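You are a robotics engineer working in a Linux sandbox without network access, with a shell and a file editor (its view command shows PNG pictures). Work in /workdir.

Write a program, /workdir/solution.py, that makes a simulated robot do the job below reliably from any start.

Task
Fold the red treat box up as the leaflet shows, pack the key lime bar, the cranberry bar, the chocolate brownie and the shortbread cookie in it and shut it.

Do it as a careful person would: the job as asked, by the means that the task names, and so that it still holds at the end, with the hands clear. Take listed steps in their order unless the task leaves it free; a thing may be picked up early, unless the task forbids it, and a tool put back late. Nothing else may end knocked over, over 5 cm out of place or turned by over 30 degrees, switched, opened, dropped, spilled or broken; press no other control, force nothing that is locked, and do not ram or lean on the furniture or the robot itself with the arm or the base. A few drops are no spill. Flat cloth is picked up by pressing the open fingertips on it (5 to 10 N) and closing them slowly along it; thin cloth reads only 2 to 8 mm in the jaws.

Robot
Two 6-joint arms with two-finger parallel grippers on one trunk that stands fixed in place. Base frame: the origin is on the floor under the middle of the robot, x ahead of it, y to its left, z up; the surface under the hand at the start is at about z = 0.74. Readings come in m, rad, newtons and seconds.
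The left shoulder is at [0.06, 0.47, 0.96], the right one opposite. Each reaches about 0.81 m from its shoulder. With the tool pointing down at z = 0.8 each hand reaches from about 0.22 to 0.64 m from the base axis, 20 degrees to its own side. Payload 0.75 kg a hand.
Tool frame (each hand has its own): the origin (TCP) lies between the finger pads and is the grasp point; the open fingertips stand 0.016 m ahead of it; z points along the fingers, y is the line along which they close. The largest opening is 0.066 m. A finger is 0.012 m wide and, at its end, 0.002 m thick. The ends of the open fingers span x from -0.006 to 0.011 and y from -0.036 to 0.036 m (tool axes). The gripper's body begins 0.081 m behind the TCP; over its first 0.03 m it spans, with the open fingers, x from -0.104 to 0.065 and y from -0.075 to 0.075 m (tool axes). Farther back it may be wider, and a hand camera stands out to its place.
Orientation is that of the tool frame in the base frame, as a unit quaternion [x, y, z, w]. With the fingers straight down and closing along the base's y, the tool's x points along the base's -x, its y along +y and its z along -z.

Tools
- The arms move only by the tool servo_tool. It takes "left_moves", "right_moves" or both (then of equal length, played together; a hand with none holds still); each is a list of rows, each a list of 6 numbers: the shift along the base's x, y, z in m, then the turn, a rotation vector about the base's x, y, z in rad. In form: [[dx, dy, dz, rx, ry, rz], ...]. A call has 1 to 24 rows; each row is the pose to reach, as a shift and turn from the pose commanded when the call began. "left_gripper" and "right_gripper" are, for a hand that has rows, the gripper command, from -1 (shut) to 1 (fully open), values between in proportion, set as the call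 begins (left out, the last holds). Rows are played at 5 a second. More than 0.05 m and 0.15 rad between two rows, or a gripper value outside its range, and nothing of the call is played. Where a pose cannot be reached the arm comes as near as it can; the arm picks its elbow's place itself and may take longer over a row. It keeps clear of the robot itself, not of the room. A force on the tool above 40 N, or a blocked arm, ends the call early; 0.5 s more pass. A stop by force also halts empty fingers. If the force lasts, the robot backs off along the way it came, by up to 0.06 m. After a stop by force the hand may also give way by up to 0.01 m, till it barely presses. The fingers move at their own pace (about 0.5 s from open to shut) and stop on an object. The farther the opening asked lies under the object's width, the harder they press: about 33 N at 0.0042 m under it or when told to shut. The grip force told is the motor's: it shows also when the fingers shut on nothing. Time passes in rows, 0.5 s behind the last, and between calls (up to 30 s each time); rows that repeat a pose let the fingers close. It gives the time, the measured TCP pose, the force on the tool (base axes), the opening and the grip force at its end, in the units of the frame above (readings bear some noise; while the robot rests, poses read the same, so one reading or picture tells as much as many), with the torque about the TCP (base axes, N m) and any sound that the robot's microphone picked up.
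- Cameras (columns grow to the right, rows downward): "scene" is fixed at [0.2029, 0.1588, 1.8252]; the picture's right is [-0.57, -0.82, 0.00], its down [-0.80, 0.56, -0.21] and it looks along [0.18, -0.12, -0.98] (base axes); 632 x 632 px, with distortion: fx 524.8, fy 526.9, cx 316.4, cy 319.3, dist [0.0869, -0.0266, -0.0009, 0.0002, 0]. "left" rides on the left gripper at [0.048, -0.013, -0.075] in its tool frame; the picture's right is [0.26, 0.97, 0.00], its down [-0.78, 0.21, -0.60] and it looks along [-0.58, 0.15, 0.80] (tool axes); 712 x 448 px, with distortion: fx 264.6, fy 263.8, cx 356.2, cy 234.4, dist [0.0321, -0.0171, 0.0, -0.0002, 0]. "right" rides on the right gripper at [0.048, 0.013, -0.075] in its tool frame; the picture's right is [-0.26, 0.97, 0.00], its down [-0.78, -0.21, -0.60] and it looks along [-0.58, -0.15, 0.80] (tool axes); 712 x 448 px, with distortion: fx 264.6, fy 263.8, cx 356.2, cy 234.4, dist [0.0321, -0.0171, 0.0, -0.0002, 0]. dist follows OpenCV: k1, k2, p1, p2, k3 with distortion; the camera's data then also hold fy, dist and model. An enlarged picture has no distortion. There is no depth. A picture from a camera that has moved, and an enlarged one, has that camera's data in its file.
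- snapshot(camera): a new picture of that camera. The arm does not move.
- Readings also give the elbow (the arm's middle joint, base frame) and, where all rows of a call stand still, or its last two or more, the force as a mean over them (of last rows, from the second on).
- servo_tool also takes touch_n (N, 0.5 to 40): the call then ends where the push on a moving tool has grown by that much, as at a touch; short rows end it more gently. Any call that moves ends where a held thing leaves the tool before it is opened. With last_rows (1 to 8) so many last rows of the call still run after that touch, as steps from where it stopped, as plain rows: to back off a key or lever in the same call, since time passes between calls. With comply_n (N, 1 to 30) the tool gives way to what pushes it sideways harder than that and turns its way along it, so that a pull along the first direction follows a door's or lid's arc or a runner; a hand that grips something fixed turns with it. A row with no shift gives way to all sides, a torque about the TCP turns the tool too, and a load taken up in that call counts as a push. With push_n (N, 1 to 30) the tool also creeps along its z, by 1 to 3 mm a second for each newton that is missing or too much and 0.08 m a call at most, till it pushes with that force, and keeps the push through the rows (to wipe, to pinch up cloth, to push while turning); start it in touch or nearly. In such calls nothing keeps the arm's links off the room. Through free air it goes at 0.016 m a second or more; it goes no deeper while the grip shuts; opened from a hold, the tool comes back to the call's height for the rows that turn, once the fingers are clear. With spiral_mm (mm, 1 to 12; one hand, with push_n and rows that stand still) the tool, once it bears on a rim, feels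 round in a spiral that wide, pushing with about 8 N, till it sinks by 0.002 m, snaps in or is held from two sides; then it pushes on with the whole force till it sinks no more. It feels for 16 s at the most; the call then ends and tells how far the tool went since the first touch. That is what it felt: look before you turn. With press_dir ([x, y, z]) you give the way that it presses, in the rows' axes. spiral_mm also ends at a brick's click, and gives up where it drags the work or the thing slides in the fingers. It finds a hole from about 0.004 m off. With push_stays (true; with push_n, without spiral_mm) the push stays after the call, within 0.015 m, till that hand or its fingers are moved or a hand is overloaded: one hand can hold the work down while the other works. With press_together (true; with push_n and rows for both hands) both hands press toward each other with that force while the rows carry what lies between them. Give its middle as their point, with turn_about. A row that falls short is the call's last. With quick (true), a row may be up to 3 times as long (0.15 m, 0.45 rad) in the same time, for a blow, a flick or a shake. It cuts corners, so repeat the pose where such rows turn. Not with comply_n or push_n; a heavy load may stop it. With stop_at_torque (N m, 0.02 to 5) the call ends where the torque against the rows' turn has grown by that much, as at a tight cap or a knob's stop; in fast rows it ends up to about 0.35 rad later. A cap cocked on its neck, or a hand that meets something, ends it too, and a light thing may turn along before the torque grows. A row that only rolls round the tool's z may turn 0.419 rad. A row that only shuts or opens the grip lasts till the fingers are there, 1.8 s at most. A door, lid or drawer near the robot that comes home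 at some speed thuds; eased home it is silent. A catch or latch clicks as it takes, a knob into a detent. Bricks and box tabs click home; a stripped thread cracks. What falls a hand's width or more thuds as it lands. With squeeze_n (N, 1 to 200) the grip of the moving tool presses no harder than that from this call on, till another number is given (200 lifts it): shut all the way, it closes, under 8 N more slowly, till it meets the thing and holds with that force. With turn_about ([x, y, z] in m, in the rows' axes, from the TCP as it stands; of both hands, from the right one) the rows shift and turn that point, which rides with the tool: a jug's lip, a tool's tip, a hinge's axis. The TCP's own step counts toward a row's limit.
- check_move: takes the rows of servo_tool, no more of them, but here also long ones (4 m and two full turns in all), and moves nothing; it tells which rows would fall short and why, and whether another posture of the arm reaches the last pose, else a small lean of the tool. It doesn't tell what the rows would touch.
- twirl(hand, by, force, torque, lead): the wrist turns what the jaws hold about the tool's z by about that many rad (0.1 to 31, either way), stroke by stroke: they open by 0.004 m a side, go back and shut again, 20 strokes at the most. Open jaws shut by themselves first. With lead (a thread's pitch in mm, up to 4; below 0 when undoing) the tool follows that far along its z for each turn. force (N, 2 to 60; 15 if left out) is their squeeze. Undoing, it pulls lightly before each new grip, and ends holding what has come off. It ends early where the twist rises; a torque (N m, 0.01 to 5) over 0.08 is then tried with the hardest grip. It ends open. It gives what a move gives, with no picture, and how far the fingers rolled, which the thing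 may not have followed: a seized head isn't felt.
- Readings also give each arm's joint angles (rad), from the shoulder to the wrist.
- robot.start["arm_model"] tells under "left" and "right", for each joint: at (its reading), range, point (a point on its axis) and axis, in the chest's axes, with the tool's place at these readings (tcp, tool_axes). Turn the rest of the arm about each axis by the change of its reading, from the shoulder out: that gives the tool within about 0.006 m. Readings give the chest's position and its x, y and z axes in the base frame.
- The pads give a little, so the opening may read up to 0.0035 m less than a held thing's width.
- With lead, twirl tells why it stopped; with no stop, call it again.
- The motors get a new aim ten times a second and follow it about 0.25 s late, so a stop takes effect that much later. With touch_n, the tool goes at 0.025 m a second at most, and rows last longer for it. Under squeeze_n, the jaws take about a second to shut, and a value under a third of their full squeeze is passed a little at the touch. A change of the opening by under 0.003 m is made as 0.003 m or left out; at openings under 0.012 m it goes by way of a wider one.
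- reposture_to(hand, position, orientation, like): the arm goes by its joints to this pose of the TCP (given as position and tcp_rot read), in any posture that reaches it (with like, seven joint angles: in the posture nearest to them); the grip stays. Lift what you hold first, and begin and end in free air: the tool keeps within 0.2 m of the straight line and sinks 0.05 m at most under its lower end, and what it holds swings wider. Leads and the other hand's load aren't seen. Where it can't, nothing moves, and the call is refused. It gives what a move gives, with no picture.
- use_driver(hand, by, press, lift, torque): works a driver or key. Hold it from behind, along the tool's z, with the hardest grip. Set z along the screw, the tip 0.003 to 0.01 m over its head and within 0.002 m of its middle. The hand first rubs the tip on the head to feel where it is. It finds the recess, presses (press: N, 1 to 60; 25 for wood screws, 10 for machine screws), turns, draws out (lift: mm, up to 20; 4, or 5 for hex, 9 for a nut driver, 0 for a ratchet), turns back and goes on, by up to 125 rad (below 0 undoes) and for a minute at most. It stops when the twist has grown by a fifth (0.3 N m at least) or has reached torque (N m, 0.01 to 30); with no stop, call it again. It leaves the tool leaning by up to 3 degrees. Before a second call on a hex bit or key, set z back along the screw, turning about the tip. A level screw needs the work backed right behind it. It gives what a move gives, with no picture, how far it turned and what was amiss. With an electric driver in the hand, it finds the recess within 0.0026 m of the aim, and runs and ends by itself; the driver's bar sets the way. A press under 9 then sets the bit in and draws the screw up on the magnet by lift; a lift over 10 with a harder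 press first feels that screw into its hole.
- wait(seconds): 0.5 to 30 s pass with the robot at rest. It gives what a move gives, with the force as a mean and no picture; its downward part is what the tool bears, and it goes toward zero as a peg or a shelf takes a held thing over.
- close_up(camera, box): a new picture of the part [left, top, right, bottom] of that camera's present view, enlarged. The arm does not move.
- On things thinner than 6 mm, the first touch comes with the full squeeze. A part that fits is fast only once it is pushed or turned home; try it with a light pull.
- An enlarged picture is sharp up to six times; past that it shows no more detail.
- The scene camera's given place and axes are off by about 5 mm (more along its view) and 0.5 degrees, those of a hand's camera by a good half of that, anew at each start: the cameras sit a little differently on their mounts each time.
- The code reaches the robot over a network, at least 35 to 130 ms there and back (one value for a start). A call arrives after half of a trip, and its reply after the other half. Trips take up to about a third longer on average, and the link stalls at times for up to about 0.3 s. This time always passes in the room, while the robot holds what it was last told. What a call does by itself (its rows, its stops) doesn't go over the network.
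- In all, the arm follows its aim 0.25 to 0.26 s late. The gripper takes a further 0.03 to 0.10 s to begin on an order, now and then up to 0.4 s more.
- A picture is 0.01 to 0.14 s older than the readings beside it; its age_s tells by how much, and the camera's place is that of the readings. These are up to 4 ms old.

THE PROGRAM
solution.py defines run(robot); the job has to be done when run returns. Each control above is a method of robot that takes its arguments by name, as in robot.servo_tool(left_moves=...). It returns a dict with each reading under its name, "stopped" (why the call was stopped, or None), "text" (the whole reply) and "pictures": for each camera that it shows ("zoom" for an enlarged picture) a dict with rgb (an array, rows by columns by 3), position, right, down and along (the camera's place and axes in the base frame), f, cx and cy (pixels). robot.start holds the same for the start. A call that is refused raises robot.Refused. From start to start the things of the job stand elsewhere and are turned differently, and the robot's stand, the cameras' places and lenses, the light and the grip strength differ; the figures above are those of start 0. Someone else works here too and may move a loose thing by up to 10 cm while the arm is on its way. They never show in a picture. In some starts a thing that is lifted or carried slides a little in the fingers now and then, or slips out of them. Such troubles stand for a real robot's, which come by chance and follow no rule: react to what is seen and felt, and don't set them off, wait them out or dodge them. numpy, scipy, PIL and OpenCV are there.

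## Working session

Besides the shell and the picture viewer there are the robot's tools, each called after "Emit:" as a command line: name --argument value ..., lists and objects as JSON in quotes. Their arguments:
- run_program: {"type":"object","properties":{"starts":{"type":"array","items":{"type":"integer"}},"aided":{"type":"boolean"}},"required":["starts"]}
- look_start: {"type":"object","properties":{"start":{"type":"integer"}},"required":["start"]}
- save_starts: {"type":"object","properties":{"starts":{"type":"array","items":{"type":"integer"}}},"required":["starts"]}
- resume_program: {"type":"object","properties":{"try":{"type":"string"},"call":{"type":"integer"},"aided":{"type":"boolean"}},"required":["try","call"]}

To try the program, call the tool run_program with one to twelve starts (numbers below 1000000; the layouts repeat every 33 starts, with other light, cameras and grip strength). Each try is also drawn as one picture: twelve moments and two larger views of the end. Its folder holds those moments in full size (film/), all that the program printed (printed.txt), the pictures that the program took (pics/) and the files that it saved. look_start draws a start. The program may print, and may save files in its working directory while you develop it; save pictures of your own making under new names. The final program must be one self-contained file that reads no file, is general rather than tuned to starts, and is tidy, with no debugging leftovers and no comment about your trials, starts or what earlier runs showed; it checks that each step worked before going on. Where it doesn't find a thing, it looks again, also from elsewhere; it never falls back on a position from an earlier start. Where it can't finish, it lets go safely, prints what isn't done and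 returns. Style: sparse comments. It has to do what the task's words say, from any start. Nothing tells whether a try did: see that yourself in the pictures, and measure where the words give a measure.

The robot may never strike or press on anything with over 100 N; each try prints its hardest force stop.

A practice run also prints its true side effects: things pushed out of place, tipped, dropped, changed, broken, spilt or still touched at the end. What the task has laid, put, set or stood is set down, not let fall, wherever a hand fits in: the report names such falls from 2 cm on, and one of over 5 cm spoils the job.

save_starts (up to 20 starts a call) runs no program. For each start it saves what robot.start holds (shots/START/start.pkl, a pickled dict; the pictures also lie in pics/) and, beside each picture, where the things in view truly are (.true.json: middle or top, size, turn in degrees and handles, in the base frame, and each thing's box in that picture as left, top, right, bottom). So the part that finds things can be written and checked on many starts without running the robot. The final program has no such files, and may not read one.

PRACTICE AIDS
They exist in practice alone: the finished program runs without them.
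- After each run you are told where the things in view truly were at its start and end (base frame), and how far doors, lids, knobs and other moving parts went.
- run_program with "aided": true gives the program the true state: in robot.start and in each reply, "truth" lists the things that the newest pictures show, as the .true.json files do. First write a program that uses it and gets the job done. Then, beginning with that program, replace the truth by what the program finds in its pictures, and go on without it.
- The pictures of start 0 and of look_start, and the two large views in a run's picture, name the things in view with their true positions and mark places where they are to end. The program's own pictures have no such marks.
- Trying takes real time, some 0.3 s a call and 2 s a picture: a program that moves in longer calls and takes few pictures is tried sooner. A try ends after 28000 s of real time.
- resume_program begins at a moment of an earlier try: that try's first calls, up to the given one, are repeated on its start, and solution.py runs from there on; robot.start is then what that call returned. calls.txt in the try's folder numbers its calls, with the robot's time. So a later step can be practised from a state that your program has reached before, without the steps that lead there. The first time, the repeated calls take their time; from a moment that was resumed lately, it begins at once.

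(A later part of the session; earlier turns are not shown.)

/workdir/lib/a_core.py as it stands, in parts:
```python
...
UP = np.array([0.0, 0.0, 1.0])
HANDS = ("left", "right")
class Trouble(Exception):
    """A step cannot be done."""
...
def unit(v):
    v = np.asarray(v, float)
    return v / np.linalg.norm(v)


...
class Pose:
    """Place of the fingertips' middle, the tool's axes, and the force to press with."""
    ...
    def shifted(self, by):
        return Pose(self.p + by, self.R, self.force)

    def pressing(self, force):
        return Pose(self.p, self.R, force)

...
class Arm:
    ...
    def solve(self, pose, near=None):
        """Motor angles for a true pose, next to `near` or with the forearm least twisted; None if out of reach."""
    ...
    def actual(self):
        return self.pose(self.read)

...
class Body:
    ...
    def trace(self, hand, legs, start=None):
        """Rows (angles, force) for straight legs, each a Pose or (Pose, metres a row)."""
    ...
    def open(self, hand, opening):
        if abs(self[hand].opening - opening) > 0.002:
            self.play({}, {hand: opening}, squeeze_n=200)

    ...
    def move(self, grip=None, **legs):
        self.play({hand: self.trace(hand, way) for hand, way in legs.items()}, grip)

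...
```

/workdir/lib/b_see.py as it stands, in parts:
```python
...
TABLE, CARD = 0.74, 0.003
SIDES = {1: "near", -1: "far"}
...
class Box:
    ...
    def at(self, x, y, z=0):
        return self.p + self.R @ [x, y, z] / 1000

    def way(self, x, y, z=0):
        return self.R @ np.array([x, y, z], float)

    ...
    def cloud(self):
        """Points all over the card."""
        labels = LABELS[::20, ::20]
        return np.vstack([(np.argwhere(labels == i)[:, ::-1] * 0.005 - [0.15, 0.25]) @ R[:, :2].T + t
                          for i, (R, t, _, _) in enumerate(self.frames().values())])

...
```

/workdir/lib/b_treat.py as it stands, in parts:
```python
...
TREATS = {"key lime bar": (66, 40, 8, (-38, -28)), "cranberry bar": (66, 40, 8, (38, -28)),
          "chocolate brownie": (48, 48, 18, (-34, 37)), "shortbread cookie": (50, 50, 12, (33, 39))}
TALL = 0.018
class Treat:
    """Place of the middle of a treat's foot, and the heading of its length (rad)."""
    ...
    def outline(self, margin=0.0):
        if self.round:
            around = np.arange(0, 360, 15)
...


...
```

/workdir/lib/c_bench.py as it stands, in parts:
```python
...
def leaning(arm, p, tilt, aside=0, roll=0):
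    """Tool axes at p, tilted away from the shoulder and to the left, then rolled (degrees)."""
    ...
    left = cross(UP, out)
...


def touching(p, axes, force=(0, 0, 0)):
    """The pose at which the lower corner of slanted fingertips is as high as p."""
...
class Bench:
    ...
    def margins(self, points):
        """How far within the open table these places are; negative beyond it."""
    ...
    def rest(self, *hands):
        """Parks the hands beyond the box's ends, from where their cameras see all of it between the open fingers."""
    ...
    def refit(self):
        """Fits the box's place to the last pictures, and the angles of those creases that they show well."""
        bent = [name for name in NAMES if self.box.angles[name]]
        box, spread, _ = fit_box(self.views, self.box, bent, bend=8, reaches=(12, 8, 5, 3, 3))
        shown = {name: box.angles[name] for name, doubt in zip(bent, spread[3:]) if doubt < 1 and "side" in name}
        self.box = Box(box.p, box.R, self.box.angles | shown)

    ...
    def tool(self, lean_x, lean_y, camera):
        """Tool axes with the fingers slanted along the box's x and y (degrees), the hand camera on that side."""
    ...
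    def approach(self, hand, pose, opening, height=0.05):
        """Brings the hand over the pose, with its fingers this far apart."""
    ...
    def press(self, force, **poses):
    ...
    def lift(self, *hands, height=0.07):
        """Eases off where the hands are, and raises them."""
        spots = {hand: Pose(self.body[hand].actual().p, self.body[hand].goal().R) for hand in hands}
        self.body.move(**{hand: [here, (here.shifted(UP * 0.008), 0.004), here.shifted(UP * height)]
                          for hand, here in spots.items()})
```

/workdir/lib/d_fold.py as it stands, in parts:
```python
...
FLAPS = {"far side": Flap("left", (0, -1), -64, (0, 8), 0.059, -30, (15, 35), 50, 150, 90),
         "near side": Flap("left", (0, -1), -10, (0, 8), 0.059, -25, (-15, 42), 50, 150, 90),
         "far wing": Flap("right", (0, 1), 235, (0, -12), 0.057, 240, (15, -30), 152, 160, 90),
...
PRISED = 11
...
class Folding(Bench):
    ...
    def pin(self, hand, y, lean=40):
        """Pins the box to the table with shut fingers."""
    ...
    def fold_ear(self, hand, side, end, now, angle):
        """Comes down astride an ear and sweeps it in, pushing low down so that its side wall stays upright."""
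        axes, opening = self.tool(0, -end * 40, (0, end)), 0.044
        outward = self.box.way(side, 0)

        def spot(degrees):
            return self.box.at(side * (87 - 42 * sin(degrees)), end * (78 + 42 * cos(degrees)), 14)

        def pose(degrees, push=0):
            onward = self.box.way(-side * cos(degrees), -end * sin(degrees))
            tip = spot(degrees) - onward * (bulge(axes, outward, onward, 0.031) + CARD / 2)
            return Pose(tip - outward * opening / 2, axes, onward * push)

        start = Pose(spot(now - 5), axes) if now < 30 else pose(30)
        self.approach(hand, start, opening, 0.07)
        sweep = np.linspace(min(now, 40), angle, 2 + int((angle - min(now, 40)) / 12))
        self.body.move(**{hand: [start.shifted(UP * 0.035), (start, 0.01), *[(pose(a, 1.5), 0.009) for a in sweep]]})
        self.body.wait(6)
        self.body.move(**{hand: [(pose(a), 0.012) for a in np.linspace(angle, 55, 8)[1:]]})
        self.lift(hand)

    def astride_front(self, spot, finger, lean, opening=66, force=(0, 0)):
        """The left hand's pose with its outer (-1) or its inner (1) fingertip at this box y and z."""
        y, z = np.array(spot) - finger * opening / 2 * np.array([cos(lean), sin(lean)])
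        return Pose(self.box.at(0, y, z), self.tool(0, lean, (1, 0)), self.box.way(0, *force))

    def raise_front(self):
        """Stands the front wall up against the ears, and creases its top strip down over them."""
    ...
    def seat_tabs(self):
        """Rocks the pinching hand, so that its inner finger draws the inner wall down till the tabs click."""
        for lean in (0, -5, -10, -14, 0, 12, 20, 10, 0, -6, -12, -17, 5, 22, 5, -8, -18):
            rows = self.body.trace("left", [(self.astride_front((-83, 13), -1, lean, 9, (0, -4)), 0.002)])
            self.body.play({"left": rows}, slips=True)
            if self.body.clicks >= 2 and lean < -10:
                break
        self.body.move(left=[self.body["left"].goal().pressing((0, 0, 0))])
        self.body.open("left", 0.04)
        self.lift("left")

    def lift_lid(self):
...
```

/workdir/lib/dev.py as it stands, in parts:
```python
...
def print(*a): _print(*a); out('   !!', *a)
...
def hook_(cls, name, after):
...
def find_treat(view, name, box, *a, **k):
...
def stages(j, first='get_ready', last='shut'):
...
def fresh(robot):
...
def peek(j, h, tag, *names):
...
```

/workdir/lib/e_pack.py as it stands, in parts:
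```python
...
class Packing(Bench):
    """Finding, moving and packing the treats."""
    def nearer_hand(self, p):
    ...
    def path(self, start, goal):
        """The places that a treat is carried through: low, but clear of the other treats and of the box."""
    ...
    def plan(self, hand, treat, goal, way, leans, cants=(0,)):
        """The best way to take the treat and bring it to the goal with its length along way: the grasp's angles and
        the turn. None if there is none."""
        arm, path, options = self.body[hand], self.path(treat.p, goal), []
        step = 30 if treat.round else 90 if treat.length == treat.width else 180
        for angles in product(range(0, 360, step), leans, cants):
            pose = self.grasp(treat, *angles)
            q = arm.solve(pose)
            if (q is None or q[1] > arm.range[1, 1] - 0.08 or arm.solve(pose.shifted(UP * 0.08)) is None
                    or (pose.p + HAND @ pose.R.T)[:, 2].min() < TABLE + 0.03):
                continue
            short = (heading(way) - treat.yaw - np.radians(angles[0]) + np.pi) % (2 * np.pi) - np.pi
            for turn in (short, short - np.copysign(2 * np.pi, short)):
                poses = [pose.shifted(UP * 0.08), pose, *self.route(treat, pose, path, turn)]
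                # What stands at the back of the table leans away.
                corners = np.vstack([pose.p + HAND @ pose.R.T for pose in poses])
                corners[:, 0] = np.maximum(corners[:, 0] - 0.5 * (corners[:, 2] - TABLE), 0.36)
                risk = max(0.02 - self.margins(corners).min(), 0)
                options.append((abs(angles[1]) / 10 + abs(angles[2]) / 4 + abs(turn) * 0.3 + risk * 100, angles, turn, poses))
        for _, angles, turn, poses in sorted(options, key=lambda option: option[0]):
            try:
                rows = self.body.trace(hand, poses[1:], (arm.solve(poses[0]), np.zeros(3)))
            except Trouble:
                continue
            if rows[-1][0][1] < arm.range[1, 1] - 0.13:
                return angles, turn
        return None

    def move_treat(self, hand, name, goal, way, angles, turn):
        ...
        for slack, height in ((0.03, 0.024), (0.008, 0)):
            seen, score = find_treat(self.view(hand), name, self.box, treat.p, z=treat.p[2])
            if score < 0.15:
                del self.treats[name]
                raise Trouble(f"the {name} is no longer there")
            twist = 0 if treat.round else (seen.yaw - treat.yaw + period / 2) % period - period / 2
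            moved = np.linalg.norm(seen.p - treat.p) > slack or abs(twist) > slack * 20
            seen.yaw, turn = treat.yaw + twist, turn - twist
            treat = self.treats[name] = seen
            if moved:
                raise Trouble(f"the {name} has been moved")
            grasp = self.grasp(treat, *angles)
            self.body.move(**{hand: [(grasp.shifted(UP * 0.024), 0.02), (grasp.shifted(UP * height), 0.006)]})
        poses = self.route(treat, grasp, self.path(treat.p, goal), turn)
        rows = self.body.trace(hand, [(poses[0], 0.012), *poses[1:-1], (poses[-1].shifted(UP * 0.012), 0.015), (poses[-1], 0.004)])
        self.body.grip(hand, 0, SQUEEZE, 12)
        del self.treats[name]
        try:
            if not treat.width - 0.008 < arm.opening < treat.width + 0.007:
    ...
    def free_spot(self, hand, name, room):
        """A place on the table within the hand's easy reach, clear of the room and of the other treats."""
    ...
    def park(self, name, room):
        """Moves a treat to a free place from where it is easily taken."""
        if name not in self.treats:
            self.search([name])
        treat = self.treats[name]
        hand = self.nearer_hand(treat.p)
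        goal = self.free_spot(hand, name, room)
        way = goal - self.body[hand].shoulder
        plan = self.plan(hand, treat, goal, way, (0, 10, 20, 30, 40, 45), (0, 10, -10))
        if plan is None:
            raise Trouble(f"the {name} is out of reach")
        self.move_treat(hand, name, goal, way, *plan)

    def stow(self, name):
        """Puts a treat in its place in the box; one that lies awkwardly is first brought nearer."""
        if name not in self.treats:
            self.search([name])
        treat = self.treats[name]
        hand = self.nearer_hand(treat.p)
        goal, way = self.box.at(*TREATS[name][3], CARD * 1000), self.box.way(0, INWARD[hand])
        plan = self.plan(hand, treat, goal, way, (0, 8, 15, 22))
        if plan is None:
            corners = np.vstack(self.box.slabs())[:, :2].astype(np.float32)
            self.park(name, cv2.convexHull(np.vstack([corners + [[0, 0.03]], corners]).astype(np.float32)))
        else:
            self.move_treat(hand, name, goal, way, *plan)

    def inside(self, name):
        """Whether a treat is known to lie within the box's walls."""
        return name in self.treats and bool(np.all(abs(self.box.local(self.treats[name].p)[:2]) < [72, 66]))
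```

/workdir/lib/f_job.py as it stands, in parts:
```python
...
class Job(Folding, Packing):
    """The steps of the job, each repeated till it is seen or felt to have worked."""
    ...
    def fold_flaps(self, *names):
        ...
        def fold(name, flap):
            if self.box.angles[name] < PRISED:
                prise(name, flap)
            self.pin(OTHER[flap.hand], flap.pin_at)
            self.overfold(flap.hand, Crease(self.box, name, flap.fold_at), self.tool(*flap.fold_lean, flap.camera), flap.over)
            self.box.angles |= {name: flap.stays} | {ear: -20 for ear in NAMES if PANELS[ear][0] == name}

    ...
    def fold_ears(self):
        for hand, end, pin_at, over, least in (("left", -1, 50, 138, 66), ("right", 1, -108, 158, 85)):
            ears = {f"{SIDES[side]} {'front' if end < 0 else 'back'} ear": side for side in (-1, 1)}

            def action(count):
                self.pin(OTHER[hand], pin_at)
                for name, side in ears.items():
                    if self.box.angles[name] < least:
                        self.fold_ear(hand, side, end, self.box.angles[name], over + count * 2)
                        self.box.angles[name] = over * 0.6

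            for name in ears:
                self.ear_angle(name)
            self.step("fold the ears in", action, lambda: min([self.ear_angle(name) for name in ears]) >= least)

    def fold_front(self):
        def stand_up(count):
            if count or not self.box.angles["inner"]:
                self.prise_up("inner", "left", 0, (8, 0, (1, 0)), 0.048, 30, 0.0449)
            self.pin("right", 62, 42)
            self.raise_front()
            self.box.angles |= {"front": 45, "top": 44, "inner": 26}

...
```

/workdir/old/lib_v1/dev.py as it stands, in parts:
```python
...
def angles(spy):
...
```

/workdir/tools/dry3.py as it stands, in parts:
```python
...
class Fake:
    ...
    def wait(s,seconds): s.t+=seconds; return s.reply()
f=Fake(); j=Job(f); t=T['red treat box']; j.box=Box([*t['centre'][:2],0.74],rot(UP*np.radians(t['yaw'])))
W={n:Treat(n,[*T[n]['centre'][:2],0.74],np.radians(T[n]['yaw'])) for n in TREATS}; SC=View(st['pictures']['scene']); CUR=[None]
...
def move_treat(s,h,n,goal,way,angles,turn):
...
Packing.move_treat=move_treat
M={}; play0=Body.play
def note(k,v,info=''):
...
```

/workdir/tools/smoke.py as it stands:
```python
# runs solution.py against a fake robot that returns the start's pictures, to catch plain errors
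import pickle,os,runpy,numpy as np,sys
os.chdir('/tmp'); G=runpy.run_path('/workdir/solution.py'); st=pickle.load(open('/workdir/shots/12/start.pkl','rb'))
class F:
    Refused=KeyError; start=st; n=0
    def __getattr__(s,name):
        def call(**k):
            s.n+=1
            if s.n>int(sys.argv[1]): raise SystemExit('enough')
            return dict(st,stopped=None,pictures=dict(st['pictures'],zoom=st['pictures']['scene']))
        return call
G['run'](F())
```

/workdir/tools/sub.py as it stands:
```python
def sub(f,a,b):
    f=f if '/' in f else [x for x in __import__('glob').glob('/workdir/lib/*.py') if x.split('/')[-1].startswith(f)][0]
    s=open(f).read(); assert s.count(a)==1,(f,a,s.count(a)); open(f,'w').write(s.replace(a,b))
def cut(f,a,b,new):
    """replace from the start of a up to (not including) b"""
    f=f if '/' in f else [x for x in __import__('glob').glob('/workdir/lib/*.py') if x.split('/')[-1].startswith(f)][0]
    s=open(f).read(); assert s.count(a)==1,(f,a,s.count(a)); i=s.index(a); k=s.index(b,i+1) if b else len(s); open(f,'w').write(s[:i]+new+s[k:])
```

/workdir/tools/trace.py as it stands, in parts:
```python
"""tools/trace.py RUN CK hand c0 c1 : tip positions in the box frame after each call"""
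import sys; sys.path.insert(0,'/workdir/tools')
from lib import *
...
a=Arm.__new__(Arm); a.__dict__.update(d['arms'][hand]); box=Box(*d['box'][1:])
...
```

View /workdir/shots/1/pics/000_scene.png

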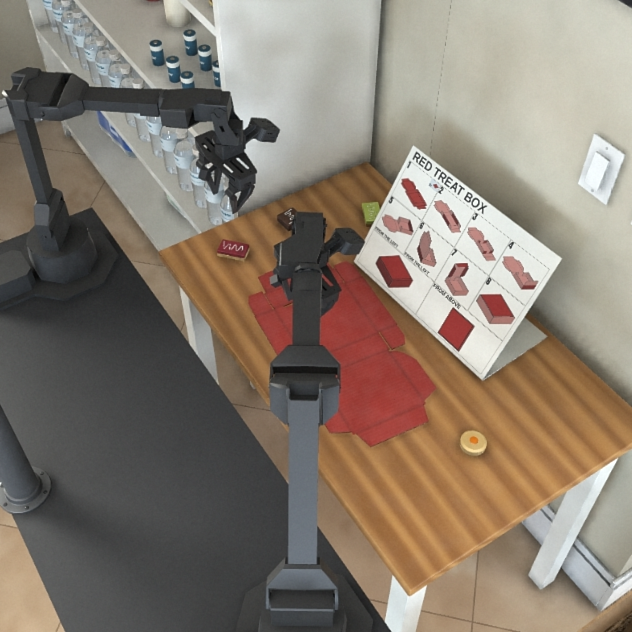

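```bash
cd /workdir
cat > /tmp/ed.py <<'E'
import sys; sys.path.insert(0,'/workdir/tools')
from sub import *
sub('d_','''0.059, -25, (-15, 42), 50, 150, 90)''','''0.059, -25, (-15, 42), 50, 153, 90)''')
sub('d_','''        start = Pose(spot(now - 5), axes) if now < 30 else pose(30)
''','''        starts = (Pose(spot(a), axes) for a in np.arange(now - 5, 25, 6))
        start = next((s for s in starts if self.body[hand].solve(s.shifted(outward * 0.003)) is not None), pose(30))
''')
sub('d_','''    def astride_front(self''','''    def square_sides(self):
        """Nudges each side wall in till its ears rest on the floor; raised ears would prop the front wall's top."""
        def pose(side, x, push=0):
            return Pose(self.box.at(side * (x - 22), -15, 38), self.tool(0, 35, (0, -1)), self.box.way(-side * push, 0))

        for side in SIDES:
            self.approach("left", pose(side, 113), 0.044, 0.04)
            self.body.move(left=[pose(side, 113), (pose(side, 88, 4), 0.005)])
            self.body.wait(2)
            self.body.move(left=[(pose(side, 108), 0.007), pose(side, 108).shifted(UP * 0.04)])

    def astride_front(self''')
sub('d_','''        self.body.open("left", 0.04)
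        self.lift("left")
''','''        self.body.open("left", 0.066)
        self.lift("left", height=0.09)
''')
cut('c_','''        spots = {hand: Pose(self.body[hand].actual().p, self.body[hand].goal().R) for hand in hands}''',None,'''        spots = {hand: Pose(self.body[hand].actual().p, self.body[hand].goal().R) for hand in hands}
        try:
            self.body.move(**{hand: [here, (here.shifted(UP * 0.008), 0.004), here.shifted(UP * height)]
                              for hand, here in spots.items()})
        except Slip:
            self.body.move(**{hand: [here.shifted(UP * height)] for hand, here in spots.items()})
''')
sub('c_','''if doubt < 1 and "side" in name}''','''
                 if doubt < 1 and name.endswith(("side", "back"))}''')
sub('c_','''spread[3:]) 
''','''spread[3:])
''')
sub('f_','''            if self.box.angles[name] < PRISED:''','''            if self.box.angles[name] < PRISED / 2:''')
sub('f_','''("left", -1, 50, 138, 66)''','''("left", -1, 50, 143, 70)''')
sub('f_','''            self.pin("right", 62, 42)
            self.raise_front()''','''            self.pin("right", 62, 42)
            self.square_sides()
            self.raise_front()''')
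# packing
sub('e_','''        treat = self.treats[name]
        hand = self.nearer_hand(treat.p)
        goal = self.free_spot(hand, name, room)''','''        treat = self.treats[name]
        hand = self.nearer_hand(treat.p)
        goal = self.free_spot(hand, name, room)''')
sub('e_','''            raise Trouble(f"the {name} is out of reach")
        self.move_treat(hand, name, goal, way, *plan)
''','''            self.draw_nearer(hand, self.treats.pop(name))
        else:
            self.move_treat(hand, name, goal, way, *plan)

    def draw_nearer(self, hand, treat):
        """Draws a treat that lies too far to be gripped toward the arm, under a light fingertip."""
        arm = self.body[hand]
        inward = unit((arm.shoulder - treat.p) * [1, 1, 0])
        pose = touching(treat.p + inward * 0.008 + UP * TALL, leaning(arm, treat.p, 46))
        self.approach(hand, pose, 0, 0.04)
        self.press(3, **{hand: pose})
        self.body.move(**{hand: [(pose.shifted(inward * 0.09).pressing(inward - UP * 3), 0.006)]})
        self.lift(hand)
''')
sub('e_','''                risk = max(0.02 - self.margins(corners).min(), 0)
''','''                fingers = [pose.p + pose.R @ [x, y, 0] for x in (-0.005, 0.005) for y in (-0.036, 0.036)]
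                gap = min(np.linalg.norm(obstacles - finger[:2], axis=1).min() for finger in fingers)
                risk = max(0.02 - self.margins(corners).min(), 0) + max(0.012 - gap, 0) * 5
''')
sub('e_','''        step = 30 if treat.round''','''        cloud = self.box.cloud()
        obstacles = np.vstack([cloud[cloud[:, 2] > TABLE + 0.01, :2], arm.shoulder[:2], *[
            other.outline(margin) for other in self.treats.values() if other is not treat for margin in (0, -0.01)]])
        step = 30 if treat.round''')
sub('e_','''    def inside(self, name):''','''    def look_inside(self):
        """Sees from above where the packed treats lie, and forgets those that are not there."""
        self.approach("left", Pose(self.box.at(0, -35, 130), self.tool(0, 12, (0, -1))), 0.066, 0)
        view = self.view("left")
        for name in filter(self.inside, TREATS):
            self.treats[name], score = find_treat(view, name, self.box, self.box.p, 0.075, TABLE + CARD)
            if score < 0.1:
                del self.treats[name]
        self.rest("left")

    def inside(self, name):''')
E
python3 /tmp/ed.py && cat >> lib/dev.py <<'E'
WATCH = []
def watch(method, *names):
    cls = Folding if hasattr(Folding, method) else Packing; f = getattr(cls, method)
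    def g(s, *a, **k):
        WATCH.append((method, names))
        try: return f(s, *a, **k)
        finally: WATCH.pop()
    setattr(cls, method, g)
def _watched(b, r, *a, **k):
    if not WATCH or not WATCH[-1][1]: return
    j = J[0]; hands = [h for h in HANDS if a and isinstance(a[0], dict) and h in a[0]] or WATCHED[:1]
    if not hands or sys._getframe(2).f_code.co_name == 'open': return
    WATCHED[:] = hands; method, names = WATCH[-1]; peek(j, hands[0], f'c{b.robot.n} {method[:9]} {hands[0][0]}', *names)
WATCHED = []; hook_(Body, 'play', _watched); hook_(Body, 'wait', _watched)
E
cat > exp/full.py <<'E'
watch('square_sides', 'near side', 'far side')
for m in ('raise_front', 'roll_front'): watch(m, 'front', 'top', 'inner', 'near side', 'far side')
for m in ('lift_lid', 'raise_back'): watch(m, 'back', 'lid', 'near wing')
for m in ('swing_lid', 'tuck_flap'): watch(m, 'back', 'lid', 'flap', 'near wing', 'far wing')
_pack = Job.pack
def pack(j):
    _pack(j); keep = dict(j.treats); j.look_inside(); j.treats = keep
Job.pack = pack
def run(robot): stages(fresh(robot))
E
./mk exp/full.py && python3 tools/smoke.py 30 2>&1 | tail -3; (python3 tools/dry3.py 1 > /tmp/o1 2>&1 &  python3 tools/dry3.py 5 > /tmp/o2 2>&1; wait); cat /tmp/o1 /tmp/o2
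```

```text
enough
1 get_ready 90s q4=15[lift<drag_box]
1 fold_sides 118s platform=6[hook<overfold]
1 fold_ears 100s 
1 fold_front 110s hands=28[lift<seat_tabs]
1 fold_lid 181s platform=18[hook<overfold]
1 fold_back 54s 
TROUBLE could not pack the key lime bar
1 pack 122s q4=0[draw_nearer<park]
1 shut 47s box=0[tuck_flap<action]
   move left key [0.377 0.325] [0.38 0.37] (180, 0, 0) -89
5 get_ready 119s 
5 fold_sides 118s platform=6[hook<overfold]
5 fold_ears 100s 
5 fold_front 110s hands=28[lift<seat_tabs]
5 fold_lid 181s platform=18[hook<overfold]
5 fold_back 54s 
   move left key [0.38 0.37] [0.453 0.113] (0, 0, 0) -73
   move left cra [0.671 0.222] [0.57 0.27] (180, 30, 10) 55
   move left cra [0.57 0.27] [0.377 0.113] (0, 0, 0) -69
   move left cho [0.644 0.376] [0.449 0.048] (0, 8, 0) -76
   move right sho [ 0.515 -0.324] [0.382 0.046] (120, 15, 0) 3
5 pack 112s lim=6[move_treat<move_treat]
5 shut 47s box=0[tuck_flap<action]
```

```bash
cd /workdir && cat > /tmp/ed.py <<'E'
import sys; sys.path.insert(0,'/workdir/tools')
from sub import *
cut('e_','''        pose = touching(treat.p + inward * 0.008''','''    def stow''','''        spot = treat.p + inward * 0.008 + UP * TALL
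        if np.linalg.norm(spot - arm.shoulder) < 0.58:
            raise Trouble(f"the {treat.name} cannot be gripped")
        start, end = (touching(spot + inward * by, leaning(arm, spot, tilt), inward - UP * 3) for by, tilt in ((0, 46), (0.09, 22)))
        self.approach(hand, start, 0, 0.025)
        self.press(3, **{hand: start.pressing((0, 0, 0))})
        self.body.move(**{hand: [(end, 0.006)]})
        self.lift(hand)

''')
sub('/workdir/tools/dry3.py','''M={}; play0''','''dn=Packing.draw_nearer
def draw_nearer(s,h,t):
    dn(s,h,t); W[t.name]=Treat(t.name,t.p+unit((s.body[h].shoulder-t.p)*[1,1,0])*0.08,t.yaw); print('   drawn',t.name)
Packing.draw_nearer=draw_nearer
M={}; play0''')
E
python3 /tmp/ed.py; ./mk exp/full.py && python3 tools/smoke.py 30 2>&1 | tail -3; python3 tools/dry3.py 1 get_ready fold pack
```

```text
enough
1 get_ready 90s q4=15[lift<drag_box]
   drawn key lime bar
   drawn key lime bar
   move left key [0.601 0.347] [0.453 0.113] (0, 0, 0) 26
   move left cra [0.415 0.388] [0.377 0.113] (180, 0, 0) -41
   move left cho [0.583 0.404] [0.449 0.048] (0, 0, 0) -4
   move right sho [ 0.547 -0.317] [0.382 0.046] (330, 15, 0) 8
1 pack 129s q4=0[press<draw_nearer]
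```

```bash
cd /workdir && cat > /tmp/ed.py <<'E'
import sys; sys.path.insert(0,'/workdir/tools')
from sub import *
cut('e_','''        spot = treat.p + inward * 0.008''','''        self.approach(hand, start, 0, 0.025)''','''        distance = np.linalg.norm((treat.p - arm.shoulder)[:2])
        if distance < 0.55:
            raise Trouble(f"the {treat.name} cannot be gripped")
        start, end = (touching(treat.p + inward * by + UP * TALL,
                               leaning(arm, treat.p, np.interp(distance - by, [0.56, 0.72], [8, 48]))) for by in (0.008, 0.12))
''')
sub('e_','''start.pressing((0, 0, 0))})''','''start})''')
sub('e_','''[(end, 0.006)]''','''[(end.pressing(inward - UP * 3), 0.006)]''')
sub('/workdir/tools/dry3.py','''[1,1,0])*0.08''','''[1,1,0])*0.11''')
E
python3 /tmp/ed.py; ./mk exp/full.py && python3 tools/smoke.py 30 2>&1 | tail -3; python3 tools/dry3.py 1 get_ready fold pack
```

```text
enough
1 get_ready 90s q4=15[lift<drag_box]
   drawn key lime bar
   move left key [0.65  0.335] [0.58 0.31] (180, 0, -10) -81
   move left key [0.58 0.31] [0.453 0.113] (0, 0, 0) -73
   move left cra [0.415 0.388] [0.377 0.113] (180, 0, 0) -41
   move left cho [0.583 0.404] [0.449 0.048] (0, 0, 0) -4
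   move right sho [ 0.547 -0.317] [0.382 0.046] (330, 15, 0) 8
1 pack 131s 
```

Emit:
run_program --starts '[1,4,5,7,10,16]' --aided true

```text
start 1: the program ran to its end; ended at 936 s after 567 calls; force stops 0; side effects: none; picture: runs/056_start1/film.png
truly, at the start (base frame, m): red treat box middle [0.482, 0.099, 0.741], turned 173.0 degrees; key lime bar middle [0.757, 0.311, 0.749], turned -116.0 degrees; red treat box inside top [0.481, 0.097, 0.743], turned 173.0 degrees; cranberry bar middle [0.415, 0.388, 0.749], turned 131.0 degrees; chocolate brownie middle [0.583, 0.404, 0.749], turned -86.0 degrees; shortbread cookie middle [0.547, -0.317, 0.749], turned 112.0 degrees; red treat box right back ear middle [0.359, 0.008, 0.741], turned to 0.0 degrees (shut 90.0, open 0.0); red treat box right lid wing middle [0.357, -0.097, 0.741], turned to 0.0 degrees (shut 90.0, open 0.0); red treat box back wall middle [0.469, -0.006, 0.741], turned to -0.0 degrees (shut 90.0, open 0.0); red treat box lid middle [0.457, -0.106, 0.741], turned to 0.0 degrees (shut 90.0, open 0.0); red treat box right side middle [0.372, 0.112, 0.741], turned to 0.0 degrees (shut 90.0, open 0.0); red treat box right front ear middle [0.384, 0.219, 0.741], turned to -0.0 degrees (shut 90.0, open 0.0); red treat box lid flap middle [0.446, -0.201, 0.741], turned to 0.0 degrees (shut 90.0, open 0.0); red treat box left lid wing middle [0.557, -0.121, 0.741], turned to 0.0 degrees (shut 90.0, open 0.0); red treat box left back ear middle [0.579, -0.018, 0.741], turned to 0.0 degrees (shut 90.0, open 0.0); red treat box wall top middle [0.497, 0.231, 0.741], turned to -0.0 degrees (shut 90.0, open 0.0)
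truly, at the end (base frame, m): red treat box middle [0.416, 0.089, 0.741], turned -176.0 degrees; red treat box wall top middle [0.411, 0.167, 0.789], turned to 93.0 degrees (shut 90.0, open 0.0); red treat box front wall middle [0.41, 0.171, 0.766], turned to 89.4 degrees (shut 90.0, open 0.0); red treat box inner wall middle [0.411, 0.164, 0.766], turned to 86.1 degrees (shut 90.0, open 0.0); red treat box lid flap middle [0.411, 0.159, 0.769], turned to 86.7 degrees (shut 90.0, open 0.0); red treat box lid middle [0.417, 0.082, 0.789], turned to 92.9 degrees (shut 90.0, open 0.0); red treat box left lid wing middle [0.496, 0.091, 0.771], turned to 97.2 degrees (shut 90.0, open 0.0); red treat box left side middle [0.503, 0.095, 0.766], turned to 89.7 degrees (shut 90.0, open 0.0); flashlight battery middle [0.548, 0.744, 0.889], turned -90.0 degrees; red treat box right lid wing middle [0.334, 0.079, 0.771], turned to 87.8 degrees (shut 90.0, open 0.0); red treat box right side middle [0.33, 0.083, 0.766], turned to 89.6 degrees (shut 90.0, open 0.0); stew can middle [0.556, 0.589, 1.275], turned -69.0 degrees; red treat box back wall middle [0.422, 0.007, 0.766], turned to 87.4 degrees (shut 90.0, open 0.0); red treat box right back ear middle [0.362, 0.007, 0.766], turned to 89.5 degrees (shut 90.0, open 0.0)
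truly, parts that move: red treat box right back ear turns from 90 (shut) to 0 (open) degrees: 0 at the start, -38.9 to 152.6 on the way, 89.5 at the end; red treat box right lid wing turns from 90 (shut) to 0 (open) degrees: 0 at the start, 0 to 158.2 on the way, 87.8 at the end; red treat box back wall turns from 90 (shut) to 0 (open) degrees: -0 at the start, -0.4 to 90.5 on the way, 87.4 at the end; red treat box lid turns from 90 (shut) to 0 (open) degrees: 0 at the start, -1.3 to 92.9 on the way, 92.9 at the end; red treat box right side turns from 90 (shut) to 0 (open) degrees: 0 at the start, 0 to 149.2 on the way, 89.6 at the end; red treat box right front ear turns from 90 (shut) to 0 (open) degrees: -0 at the start, -39 to 145.8 on the way, 89.6 at the end; red treat box lid flap turns from 90 (shut) to 0 (open) degrees: 0 at the start, 0 to 117.7 on the way, 86.7 at the end; red treat box left lid wing turns from 90 (shut) to 0 (open) degrees: 0 at the start, 0 to 164.6 on the way, 97.2 at the end
fold the far wing up: the right hand cannot reach [ 0.554 -0.142  0.75 ]
pack the shortbread cookie: stopped in row 12 (right hand): the held thing left the tool; the commanded pose is now the measured one
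DONE shut c567 t936

start 4: the program ran to its end; ended at 1047 s after 614 calls; force stops 0; side effects: none; picture: runs/056_start4/film.png
truly, at the start (base frame, m): red treat box middle [0.431, 0.092, 0.741], turned -171.0 degrees; key lime bar middle [0.504, 0.333, 0.749], turned 45.0 degrees; red treat box inside top [0.431, 0.091, 0.743], turned -171.0 degrees; cranberry bar middle [0.412, 0.374, 0.749], turned 170.0 degrees; chocolate brownie middle [0.596, 0.358, 0.749], turned 66.0 degrees; shortbread cookie middle [0.336, -0.368, 0.749], turned -118.0 degrees; red treat box inner wall middle [0.406, 0.251, 0.741], turned to 0.0 degrees (shut 90.0, open 0.0); red treat box wall top middle [0.41, 0.224, 0.741], turned to -0.0 degrees (shut 90.0, open 0.0); red treat box front wall middle [0.415, 0.197, 0.741], turned to -0.0 degrees (shut 90.0, open 0.0); red treat box left front ear middle [0.523, 0.216, 0.741], turned to -0.0 degrees (shut 90.0, open 0.0); red treat box right front ear middle [0.305, 0.181, 0.741], turned to -0.0 degrees (shut 90.0, open 0.0); red treat box right back ear middle [0.338, -0.029, 0.741], turned to 0.0 degrees (shut 90.0, open 0.0); red treat box left side middle [0.54, 0.109, 0.741], turned to 0.0 degrees (shut 90.0, open 0.0); red treat box right side middle [0.322, 0.075, 0.741], turned to 0.0 degrees (shut 90.0, open 0.0); red treat box right lid wing middle [0.364, -0.13, 0.741], turned to 0.0 degrees (shut 90.0, open 0.0); red treat box back wall middle [0.447, -0.012, 0.741], turned to -0.0 degrees (shut 90.0, open 0.0)
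truly, at the end (base frame, m): red treat box wall top middle [0.409, 0.168, 0.789], turned to 93.9 degrees (shut 90.0, open 0.0); red treat box front wall middle [0.409, 0.172, 0.766], turned to 89.4 degrees (shut 90.0, open 0.0); red treat box lid flap middle [0.409, 0.16, 0.772], turned to 87.5 degrees (shut 90.0, open 0.0); red treat box inner wall middle [0.409, 0.164, 0.765], turned to 85.2 degrees (shut 90.0, open 0.0); red treat box lid middle [0.411, 0.083, 0.79], turned to 92.0 degrees (shut 90.0, open 0.0); red treat box left lid wing middle [0.491, 0.087, 0.772], turned to 96.9 degrees (shut 90.0, open 0.0); red treat box left side middle [0.497, 0.091, 0.766], turned to 89.8 degrees (shut 90.0, open 0.0); red treat box right lid wing middle [0.328, 0.084, 0.772], turned to 87.8 degrees (shut 90.0, open 0.0); flashlight battery middle [0.548, 0.744, 0.889], turned -90.0 degrees; red treat box right side middle [0.324, 0.088, 0.766], turned to 89.7 degrees (shut 90.0, open 0.0); red treat box back wall middle [0.412, 0.007, 0.766], turned to 87.3 degrees (shut 90.0, open 0.0); red treat box right back ear middle [0.352, 0.01, 0.766], turned to 89.5 degrees (shut 90.0, open 0.0)
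truly, parts that move: red treat box inner wall turns from 90 (shut) to 0 (open) degrees: 0 at the start, 0 to 109.5 on the way, 85.2 at the end; red treat box wall top turns from 90 (shut) to 0 (open) degrees: -0 at the start, -4.1 to 95.7 on the way, 93.9 at the end; red treat box front wall turns from 90 (shut) to 0 (open) degrees: -0 at the start, -2 to 90.6 on the way, 89.4 at the end; red treat box left front ear turns from 90 (shut) to 0 (open) degrees: -0 at the start, -49.5 to 142.8 on the way, 89.6 at the end; red treat box right front ear turns from 90 (shut) to 0 (open) degrees: -0 at the start, -59.1 to 141.3 on the way, 89.6 at the end; red treat box right back ear turns from 90 (shut) to 0 (open) degrees: 0 at the start, -59.1 to 152.6 on the way, 89.5 at the end; red treat box left side turns from 90 (shut) to 0 (open) degrees: 0 at the start, 0 to 152.4 on the way, 89.8 at the end; red treat box right side turns from 90 (shut) to 0 (open) degrees: 0 at the start, 0 to 154.9 on the way, 89.7 at the end
DONE shut c614 t1047

start 5: the program ran to its end; ended at 984 s after 578 calls; force stops 0; side effects: none; picture: runs/056_start5/film.png
truly, at the start (base frame, m): red treat box middle [0.442, 0.072, 0.741], turned 177.0 degrees; key lime bar middle [0.377, 0.325, 0.749], turned -108.0 degrees; red treat box inside top [0.442, 0.071, 0.743], turned 177.0 degrees; cranberry bar middle [0.671, 0.222, 0.749], turned 104.0 degrees; chocolate brownie middle [0.644, 0.376, 0.749], turned -14.0 degrees; shortbread cookie middle [0.515, -0.324, 0.749], turned -33.0 degrees; red treat box right back ear middle [0.326, -0.027, 0.741], turned to 0.0 degrees (shut 90.0, open 0.0); red treat box right lid wing middle [0.331, -0.132, 0.741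], turned to 0.0 degrees (shut 90.0, open 0.0); red treat box right front ear middle [0.337, 0.185, 0.741], turned to -0.0 degrees (shut 90.0, open 0.0); red treat box inner wall middle [0.45, 0.232, 0.741], turned to 0.0 degrees (shut 90.0, open 0.0); red treat box right side middle [0.331, 0.078, 0.741], turned to 0.0 degrees (shut 90.0, open 0.0); red treat box wall top middle [0.449, 0.205, 0.741], turned to -0.0 degrees (shut 90.0, open 0.0); red treat box back wall middle [0.436, -0.033, 0.741], turned to -0.0 degrees (shut 90.0, open 0.0); red treat box lid middle [0.431, -0.134, 0.741], turned to 0.0 degrees (shut 90.0, open 0.0); red treat box front wall middle [0.448, 0.178, 0.741], turned to -0.0 degrees (shut 90.0, open 0.0); red treat box lid flap middle [0.426, -0.23, 0.741], turned to 0.0 degrees (shut 90.0, open 0.0)
truly, at the end (base frame, m): red treat box middle [0.42, 0.094, 0.741], turned -177.0 degrees; red treat box inside top [0.42, 0.093, 0.743], turned -177.0 degrees; red treat box wall top middle [0.416, 0.173, 0.789], turned to 93.9 degrees (shut 90.0, open 0.0); flashlight battery middle [0.545, 0.661, 0.889], turned -90.0 degrees; red treat box front wall middle [0.416, 0.176, 0.766], turned to 89.4 degrees (shut 90.0, open 0.0); red treat box inner wall middle [0.416, 0.169, 0.765], turned to 85.2 degrees (shut 90.0, open 0.0); red treat box lid flap middle [0.417, 0.165, 0.768], turned to 86.5 degrees (shut 90.0, open 0.0); red treat box lid middle [0.421, 0.087, 0.789], turned to 93.1 degrees (shut 90.0, open 0.0); flashlight battery middle [0.549, 0.744, 0.889], turned -90.0 degrees; red treat box left lid wing middle [0.499, 0.094, 0.77], turned to 100.6 degrees (shut 90.0, open 0.0); red treat box left side middle [0.507, 0.099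, 0.766], turned to 89.8 degrees (shut 90.0, open 0.0); red treat box right side middle [0.334, 0.09, 0.766], turned to 89.7 degrees (shut 90.0, open 0.0); red treat box right lid wing middle [0.338, 0.086, 0.77], turned to 87.8 degrees (shut 90.0, open 0.0); stew can middle [0.557, 0.589, 1.275], turned -69.0 degrees; flashlight battery middle [0.643, 0.741, 0.889], turned -90.0 degrees; red treat box back wall middle [0.425, 0.012, 0.766], turned to 87.5 degrees (shut 90.0, open 0.0)
truly, parts that move: red treat box right back ear turns from 90 (shut) to 0 (open) degrees: 0 at the start, -39.7 to 151.7 on the way, 89.4 at the end; red treat box right lid wing turns from 90 (shut) to 0 (open) degrees: 0 at the start, 0 to 160.9 on the way, 87.8 at the end; red treat box right front ear turns from 90 (shut) to 0 (open) degrees: -0 at the start, -39.8 to 146.6 on the way, 89.6 at the end; red treat box inner wall turns from 90 (shut) to 0 (open) degrees: 0 at the start, 0 to 109.5 on the way, 85.2 at the end; red treat box right side turns from 90 (shut) to 0 (open) degrees: 0 at the start, 0 to 149.5 on the way, 89.7 at the end; red treat box wall top turns from 90 (shut) to 0 (open) degrees: -0 at the start, -3.4 to 96.1 on the way, 93.9 at the end; red treat box back wall turns from 90 (shut) to 0 (open) degrees: -0 at the start, -1.1 to 90.5 on the way, 87.5 at the end; red treat box lid turns from 90 (shut) to 0 (open) degrees: 0 at the start, -1.2 to 93.1 on the way, 93.1 at the end
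fold the ears in: the right hand cannot reach [ 0.536 -0.012  0.754]
DONE shut c578 t984

start 7: the program ran to its end; ended at 845 s after 519 calls; force stops 0; side effects: none; picture: runs/056_start7/film.png
truly, at the start (base frame, m): red treat box middle [0.437, 0.155, 0.741], turned 151.0 degrees; key lime bar middle [0.52, 0.416, 0.749], turned 129.0 degrees; red treat box inside top [0.437, 0.154, 0.743], turned 151.0 degrees; cranberry bar middle [0.354, 0.374, 0.749], turned 61.0 degrees; chocolate brownie middle [0.538, 0.507, 0.749], turned 63.0 degrees; shortbread cookie middle [0.436, -0.264, 0.749], turned 26.0 degrees; red treat box right lid wing middle [0.248, 0.021, 0.741], turned to 0.0 degrees (shut 90.0, open 0.0); red treat box lid middle [0.337, -0.025, 0.741], turned to -0.0 degrees (shut 90.0, open 0.0); red treat box right back ear middle [0.29, 0.117, 0.741], turned to 0.0 degrees (shut 90.0, open 0.0); red treat box back wall middle [0.386, 0.063, 0.741], turned to -0.0 degrees (shut 90.0, open 0.0); red treat box lid flap middle [0.29, -0.109, 0.741], turned to 0.0 degrees (shut 90.0, open 0.0); red treat box left lid wing middle [0.423, -0.077, 0.741], turned to 0.0 degrees (shut 90.0, open 0.0); red treat box right front ear middle [0.394, 0.303, 0.741], turned to -0.0 degrees (shut 90.0, open 0.0); red treat box right side middle [0.341, 0.209, 0.741], turned to 0.0 degrees (shut 90.0, open 0.0); red treat box left back ear middle [0.482, 0.009, 0.741], turned to 0.0 degrees (shut 90.0, open 0.0); red treat box front wall middle [0.489, 0.247, 0.741], turned to -0.0 degrees (shut 90.0, open 0.0)
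truly, at the end (base frame, m): red treat box middle [0.417, 0.077, 0.741], turned 179.0 degrees; key lime bar middle [0.52, 0.416, 0.749], turned 129.0 degrees; red treat box inside top [0.417, 0.075, 0.743], turned 179.0 degrees; cranberry bar middle [0.354, 0.374, 0.749], turned 61.0 degrees; chocolate brownie middle [0.538, 0.507, 0.749], turned 63.0 degrees; shortbread cookie middle [0.508, -0.332, 0.749], turned 14.0 degrees; red treat box inner wall middle [0.419, 0.208, 0.781], turned to 38.9 degrees (shut 90.0, open 0.0); red treat box lid flap middle [0.413, -0.225, 0.742], turned to 0.0 degrees (shut 90.0, open 0.0); red treat box wall top middle [0.419, 0.207, 0.755], turned to 41.3 degrees (shut 90.0, open 0.0); red treat box front wall middle [0.418, 0.182, 0.747], turned to 12.6 degrees (shut 90.0, open 0.0); red treat box right front ear middle [0.359, 0.16, 0.767], turned to 81.3 degrees (shut 90.0, open 0.0); red treat box left front ear middle [0.477, 0.158, 0.767], turned to 81.9 degrees (shut 90.0, open 0.0); red treat box lid middle [0.415, -0.129, 0.742], turned to -0.2 degrees (shut 90.0, open 0.0); red treat box right lid wing middle [0.314, -0.131, 0.742], turned to 0.5 degrees (shut 90.0, open 0.0); red treat box left lid wing middle [0.515, -0.134, 0.742], turned to 0.4 degrees (shut 90.0, open 0.0); red treat box right side middle [0.33, 0.078, 0.766], turned to 87.5 degrees (shut 90.0, open 0.0)
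truly, parts that move: red treat box right lid wing turns from 90 (shut) to 0 (open) degrees: 0 at the start, 0 to 0.5 on the way, 0.5 at the end; red treat box lid turns from 90 (shut) to 0 (open) degrees: -0 at the start, -0.5 to 0.2 on the way, -0.2 at the end; red treat box right back ear turns from 90 (shut) to 0 (open) degrees: 0 at the start, -52.4 to 152.3 on the way, 89.1 at the end; red treat box back wall turns from 90 (shut) to 0 (open) degrees: -0 at the start, -0.1 to 1.3 on the way, 0.2 at the end; red treat box lid flap turns from 90 (shut) to 0 (open) degrees: 0 at the start, 0 to 0 on the way, 0 at the end; red treat box left lid wing turns from 90 (shut) to 0 (open) degrees: 0 at the start, 0 to 0.8 on the way, 0.4 at the end; red treat box right front ear turns from 90 (shut) to 0 (open) degrees: -0 at the start, -52.5 to 138.9 on the way, 81.3 at the end; red treat box right side turns from 90 (shut) to 0 (open) degrees: 0 at the start, 0 to 152.8 on the way, 87.5 at the end
STOPPED fold_front could not lock the front wall's tabs

start 10: the program ran to its end; ended at 697 s after 437 calls; force stops 0; side effects: none; picture: runs/056_start10/film.png
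truly, at the start (base frame, m): red treat box middle [0.399, 0.095, 0.741], turned -174.0 degrees; key lime bar middle [0.644, 0.307, 0.749], turned -168.0 degrees; red treat box inside top [0.4, 0.094, 0.743], turned -174.0 degrees; cranberry bar middle [0.483, 0.35, 0.749], turned 171.0 degrees; chocolate brownie middle [0.627, 0.401, 0.749], turned 119.0 degrees; shortbread cookie middle [0.599, -0.368, 0.749], turned 83.0 degrees; red treat box right back ear middle [0.301, -0.021, 0.741], turned to 0.0 degrees (shut 90.0, open 0.0); red treat box right side middle [0.289, 0.084, 0.741], turned to 0.0 degrees (shut 90.0, open 0.0); red treat box right lid wing middle [0.322, -0.123, 0.741], turned to 0.0 degrees (shut 90.0, open 0.0); red treat box back wall middle [0.411, -0.01, 0.741], turned to -0.0 degrees (shut 90.0, open 0.0); red treat box left front ear middle [0.498, 0.214, 0.741], turned to -0.0 degrees (shut 90.0, open 0.0); red treat box inner wall middle [0.383, 0.255, 0.741], turned to 0.0 degrees (shut 90.0, open 0.0); red treat box wall top middle [0.385, 0.228, 0.741], turned to -0.0 degrees (shut 90.0, open 0.0); red treat box lid middle [0.421, -0.11, 0.741], turned to 0.0 degrees (shut 90.0, open 0.0); red treat box front wall middle [0.388, 0.201, 0.741], turned to -0.0 degrees (shut 90.0, open 0.0); red treat box right front ear middle [0.278, 0.191, 0.741], turned to -0.0 degrees (shut 90.0, open 0.0)
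truly, at the end (base frame, m): red treat box middle [0.422, 0.082, 0.741], turned -180.0 degrees; key lime bar middle [0.644, 0.307, 0.749], turned -168.0 degrees; red treat box inside top [0.422, 0.08, 0.743], turned -180.0 degrees; cranberry bar middle [0.483, 0.35, 0.749], turned 171.0 degrees; chocolate brownie middle [0.627, 0.401, 0.749], turned 119.0 degrees; shortbread cookie middle [0.599, -0.368, 0.749], turned 83.0 degrees; red treat box inner wall middle [0.421, 0.212, 0.781], turned to 42.2 degrees (shut 90.0, open 0.0); red treat box lid flap middle [0.423, -0.22, 0.742], turned to 0.4 degrees (shut 90.0, open 0.0); red treat box wall top middle [0.421, 0.213, 0.755], turned to 40.6 degrees (shut 90.0, open 0.0); red treat box front wall middle [0.421, 0.187, 0.747], turned to 12.6 degrees (shut 90.0, open 0.0); red treat box left front ear middle [0.48, 0.165, 0.767], turned to 81.6 degrees (shut 90.0, open 0.0); red treat box right front ear middle [0.363, 0.163, 0.766], turned to 83.1 degrees (shut 90.0, open 0.0); red treat box lid middle [0.423, -0.124, 0.742], turned to -0.0 degrees (shut 90.0, open 0.0); red treat box right lid wing middle [0.322, -0.128, 0.742], turned to 0.3 degrees (shut 90.0, open 0.0); red treat box left lid wing middle [0.523, -0.127, 0.742], turned to 0.2 degrees (shut 90.0, open 0.0); red treat box left side middle [0.509, 0.082, 0.766], turned to 88.0 degrees (shut 90.0, open 0.0)
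truly, parts that move: red treat box right back ear turns from 90 (shut) to 0 (open) degrees: 0 at the start, -46.9 to 151 on the way, 88.2 at the end; red treat box right side turns from 90 (shut) to 0 (open) degrees: 0 at the start, 0 to 151.3 on the way, 88.5 at the end; red treat box right lid wing turns from 90 (shut) to 0 (open) degrees: 0 at the start, 0 to 0.3 on the way, 0.3 at the end; red treat box back wall turns from 90 (shut) to 0 (open) degrees: -0 at the start, -0.1 to 2.1 on the way, 0 at the end; red treat box left front ear turns from 90 (shut) to 0 (open) degrees: -0 at the start, -51 to 139.7 on the way, 81.6 at the end; red treat box inner wall turns from 90 (shut) to 0 (open) degrees: 0 at the start, 0 to 132.3 on the way, 42.2 at the end; red treat box wall top turns from 90 (shut) to 0 (open) degrees: -0 at the start, -4 to 87.1 on the way, 40.6 at the end; red treat box lid turns from 90 (shut) to 0 (open) degrees: 0 at the start, -0.4 to 0.1 on the way, -0 at the end
STOPPED fold_front could not lock the front wall's tabs

start 16: the program ran to its end; ended at 132 s after 112 calls; force stops 0; side effects: none; picture: runs/056_start16/film.png
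truly, at the start (base frame, m): red treat box middle [0.424, 0.048, 0.741], turned 170.0 degrees; key lime bar middle [0.355, 0.351, 0.749], turned 153.0 degrees; red treat box inside top [0.423, 0.046, 0.743], turned 170.0 degrees; cranberry bar middle [0.52, 0.352, 0.749], turned -73.0 degrees; chocolate brownie middle [0.462, 0.434, 0.749], turned 91.0 degrees; shortbread cookie middle [0.597, -0.221, 0.749], turned 15.0 degrees; red treat box right back ear middle [0.297, -0.037, 0.741], turned to 0.0 degrees (shut 90.0, open 0.0); red treat box right side middle [0.315, 0.067, 0.741], turned to 0.0 degrees (shut 90.0, open 0.0); red treat box back wall middle [0.405, -0.057, 0.741], turned to -0.0 degrees (shut 90.0, open 0.0); red treat box right lid wing middle [0.288, -0.141, 0.741], turned to 0.0 degrees (shut 90.0, open 0.0); red treat box right front ear middle [0.333, 0.173, 0.741], turned to -0.0 degrees (shut 90.0, open 0.0); red treat box lid middle [0.388, -0.156, 0.741], turned to 0.0 degrees (shut 90.0, open 0.0); red treat box inner wall middle [0.451, 0.205, 0.741], turned to 0.0 degrees (shut 90.0, open 0.0); red treat box front wall middle [0.442, 0.152, 0.741], turned to -0.0 degrees (shut 90.0, open 0.0); red treat box wall top middle [0.447, 0.179, 0.741], turned to -0.0 degrees (shut 90.0, open 0.0); red treat box left back ear middle [0.514, -0.075, 0.741], turned to 0.0 degrees (shut 90.0, open 0.0)
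truly, at the end (base frame, m): red treat box middle [0.424, 0.048, 0.741], turned 170.0 degrees; key lime bar middle [0.355, 0.351, 0.749], turned 153.0 degrees; red treat box inside top [0.423, 0.046, 0.743], turned 170.0 degrees; cranberry bar middle [0.52, 0.352, 0.749], turned -73.0 degrees; chocolate brownie middle [0.462, 0.434, 0.749], turned 91.0 degrees; shortbread cookie middle [0.597, -0.221, 0.749], turned 15.0 degrees; flashlight battery middle [0.546, 0.58, 0.889], turned -90.0 degrees; red treat box lid flap middle [0.371, -0.25, 0.741], turned to 0.0 degrees (shut 90.0, open 0.0); red treat box inner wall middle [0.451, 0.205, 0.741], turned to 0.0 degrees (shut 90.0, open 0.0); red treat box left lid wing middle [0.486, -0.176, 0.741], turned to 0.0 degrees (shut 90.0, open 0.0); flashlight battery middle [0.545, 0.662, 0.889], turned -90.0 degrees; red treat box lid middle [0.388, -0.156, 0.741], turned to 0.0 degrees (shut 90.0, open 0.0); red treat box wall top middle [0.447, 0.179, 0.741], turned to -0.0 degrees (shut 90.0, open 0.0); red treat box right front ear middle [0.333, 0.173, 0.741], turned to -0.0 degrees (shut 90.0, open 0.0); red treat box front wall middle [0.442, 0.152, 0.741], turned to -0.0 degrees (shut 90.0, open 0.0); red treat box right lid wing middle [0.288, -0.141, 0.741], turned to 0.0 degrees (shut 90.0, open 0.0)
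truly, parts that move: red treat box right back ear turns from 90 (shut) to 0 (open) degrees: 0 at the start, 0 to 0 on the way, 0 at the end; red treat box right side turns from 90 (shut) to 0 (open) degrees: 0 at the start, 0 to 0 on the way, 0 at the end; red treat box back wall turns from 90 (shut) to 0 (open) degrees: -0 at the start, -0 to -0 on the way, -0 at the end; red treat box right lid wing turns from 90 (shut) to 0 (open) degrees: 0 at the start, 0 to 0 on the way, 0 at the end; red treat box right front ear turns from 90 (shut) to 0 (open) degrees: -0 at the start, -0 to -0 on the way, -0 at the end; red treat box lid turns from 90 (shut) to 0 (open) degrees: 0 at the start, 0 to 0 on the way, 0 at the end; red treat box inner wall turns from 90 (shut) to 0 (open) degrees: 0 at the start, 0 to 0 on the way, 0 at the end; red treat box front wall turns from 90 (shut) to 0 (open) degrees: -0 at the start, -0 to -0 on the way, -0 at the end
move the shortbread cookie aside: the right hand cannot reach [ 0.602 -0.216  0.75 ]
move the shortbread cookie aside: the shortbread cookie is no longer there
move the shortbread cookie aside: the right hand cannot reach [ 0.602 -0.216  0.75 ]
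move the shortbread cookie aside: the shortbread cookie is no longer there
move the shortbread cookie aside: the right hand cannot reach [ 0.602 -0.216  0.75 ]
STOPPED get_ready could not move the shortbread cookie aside
```

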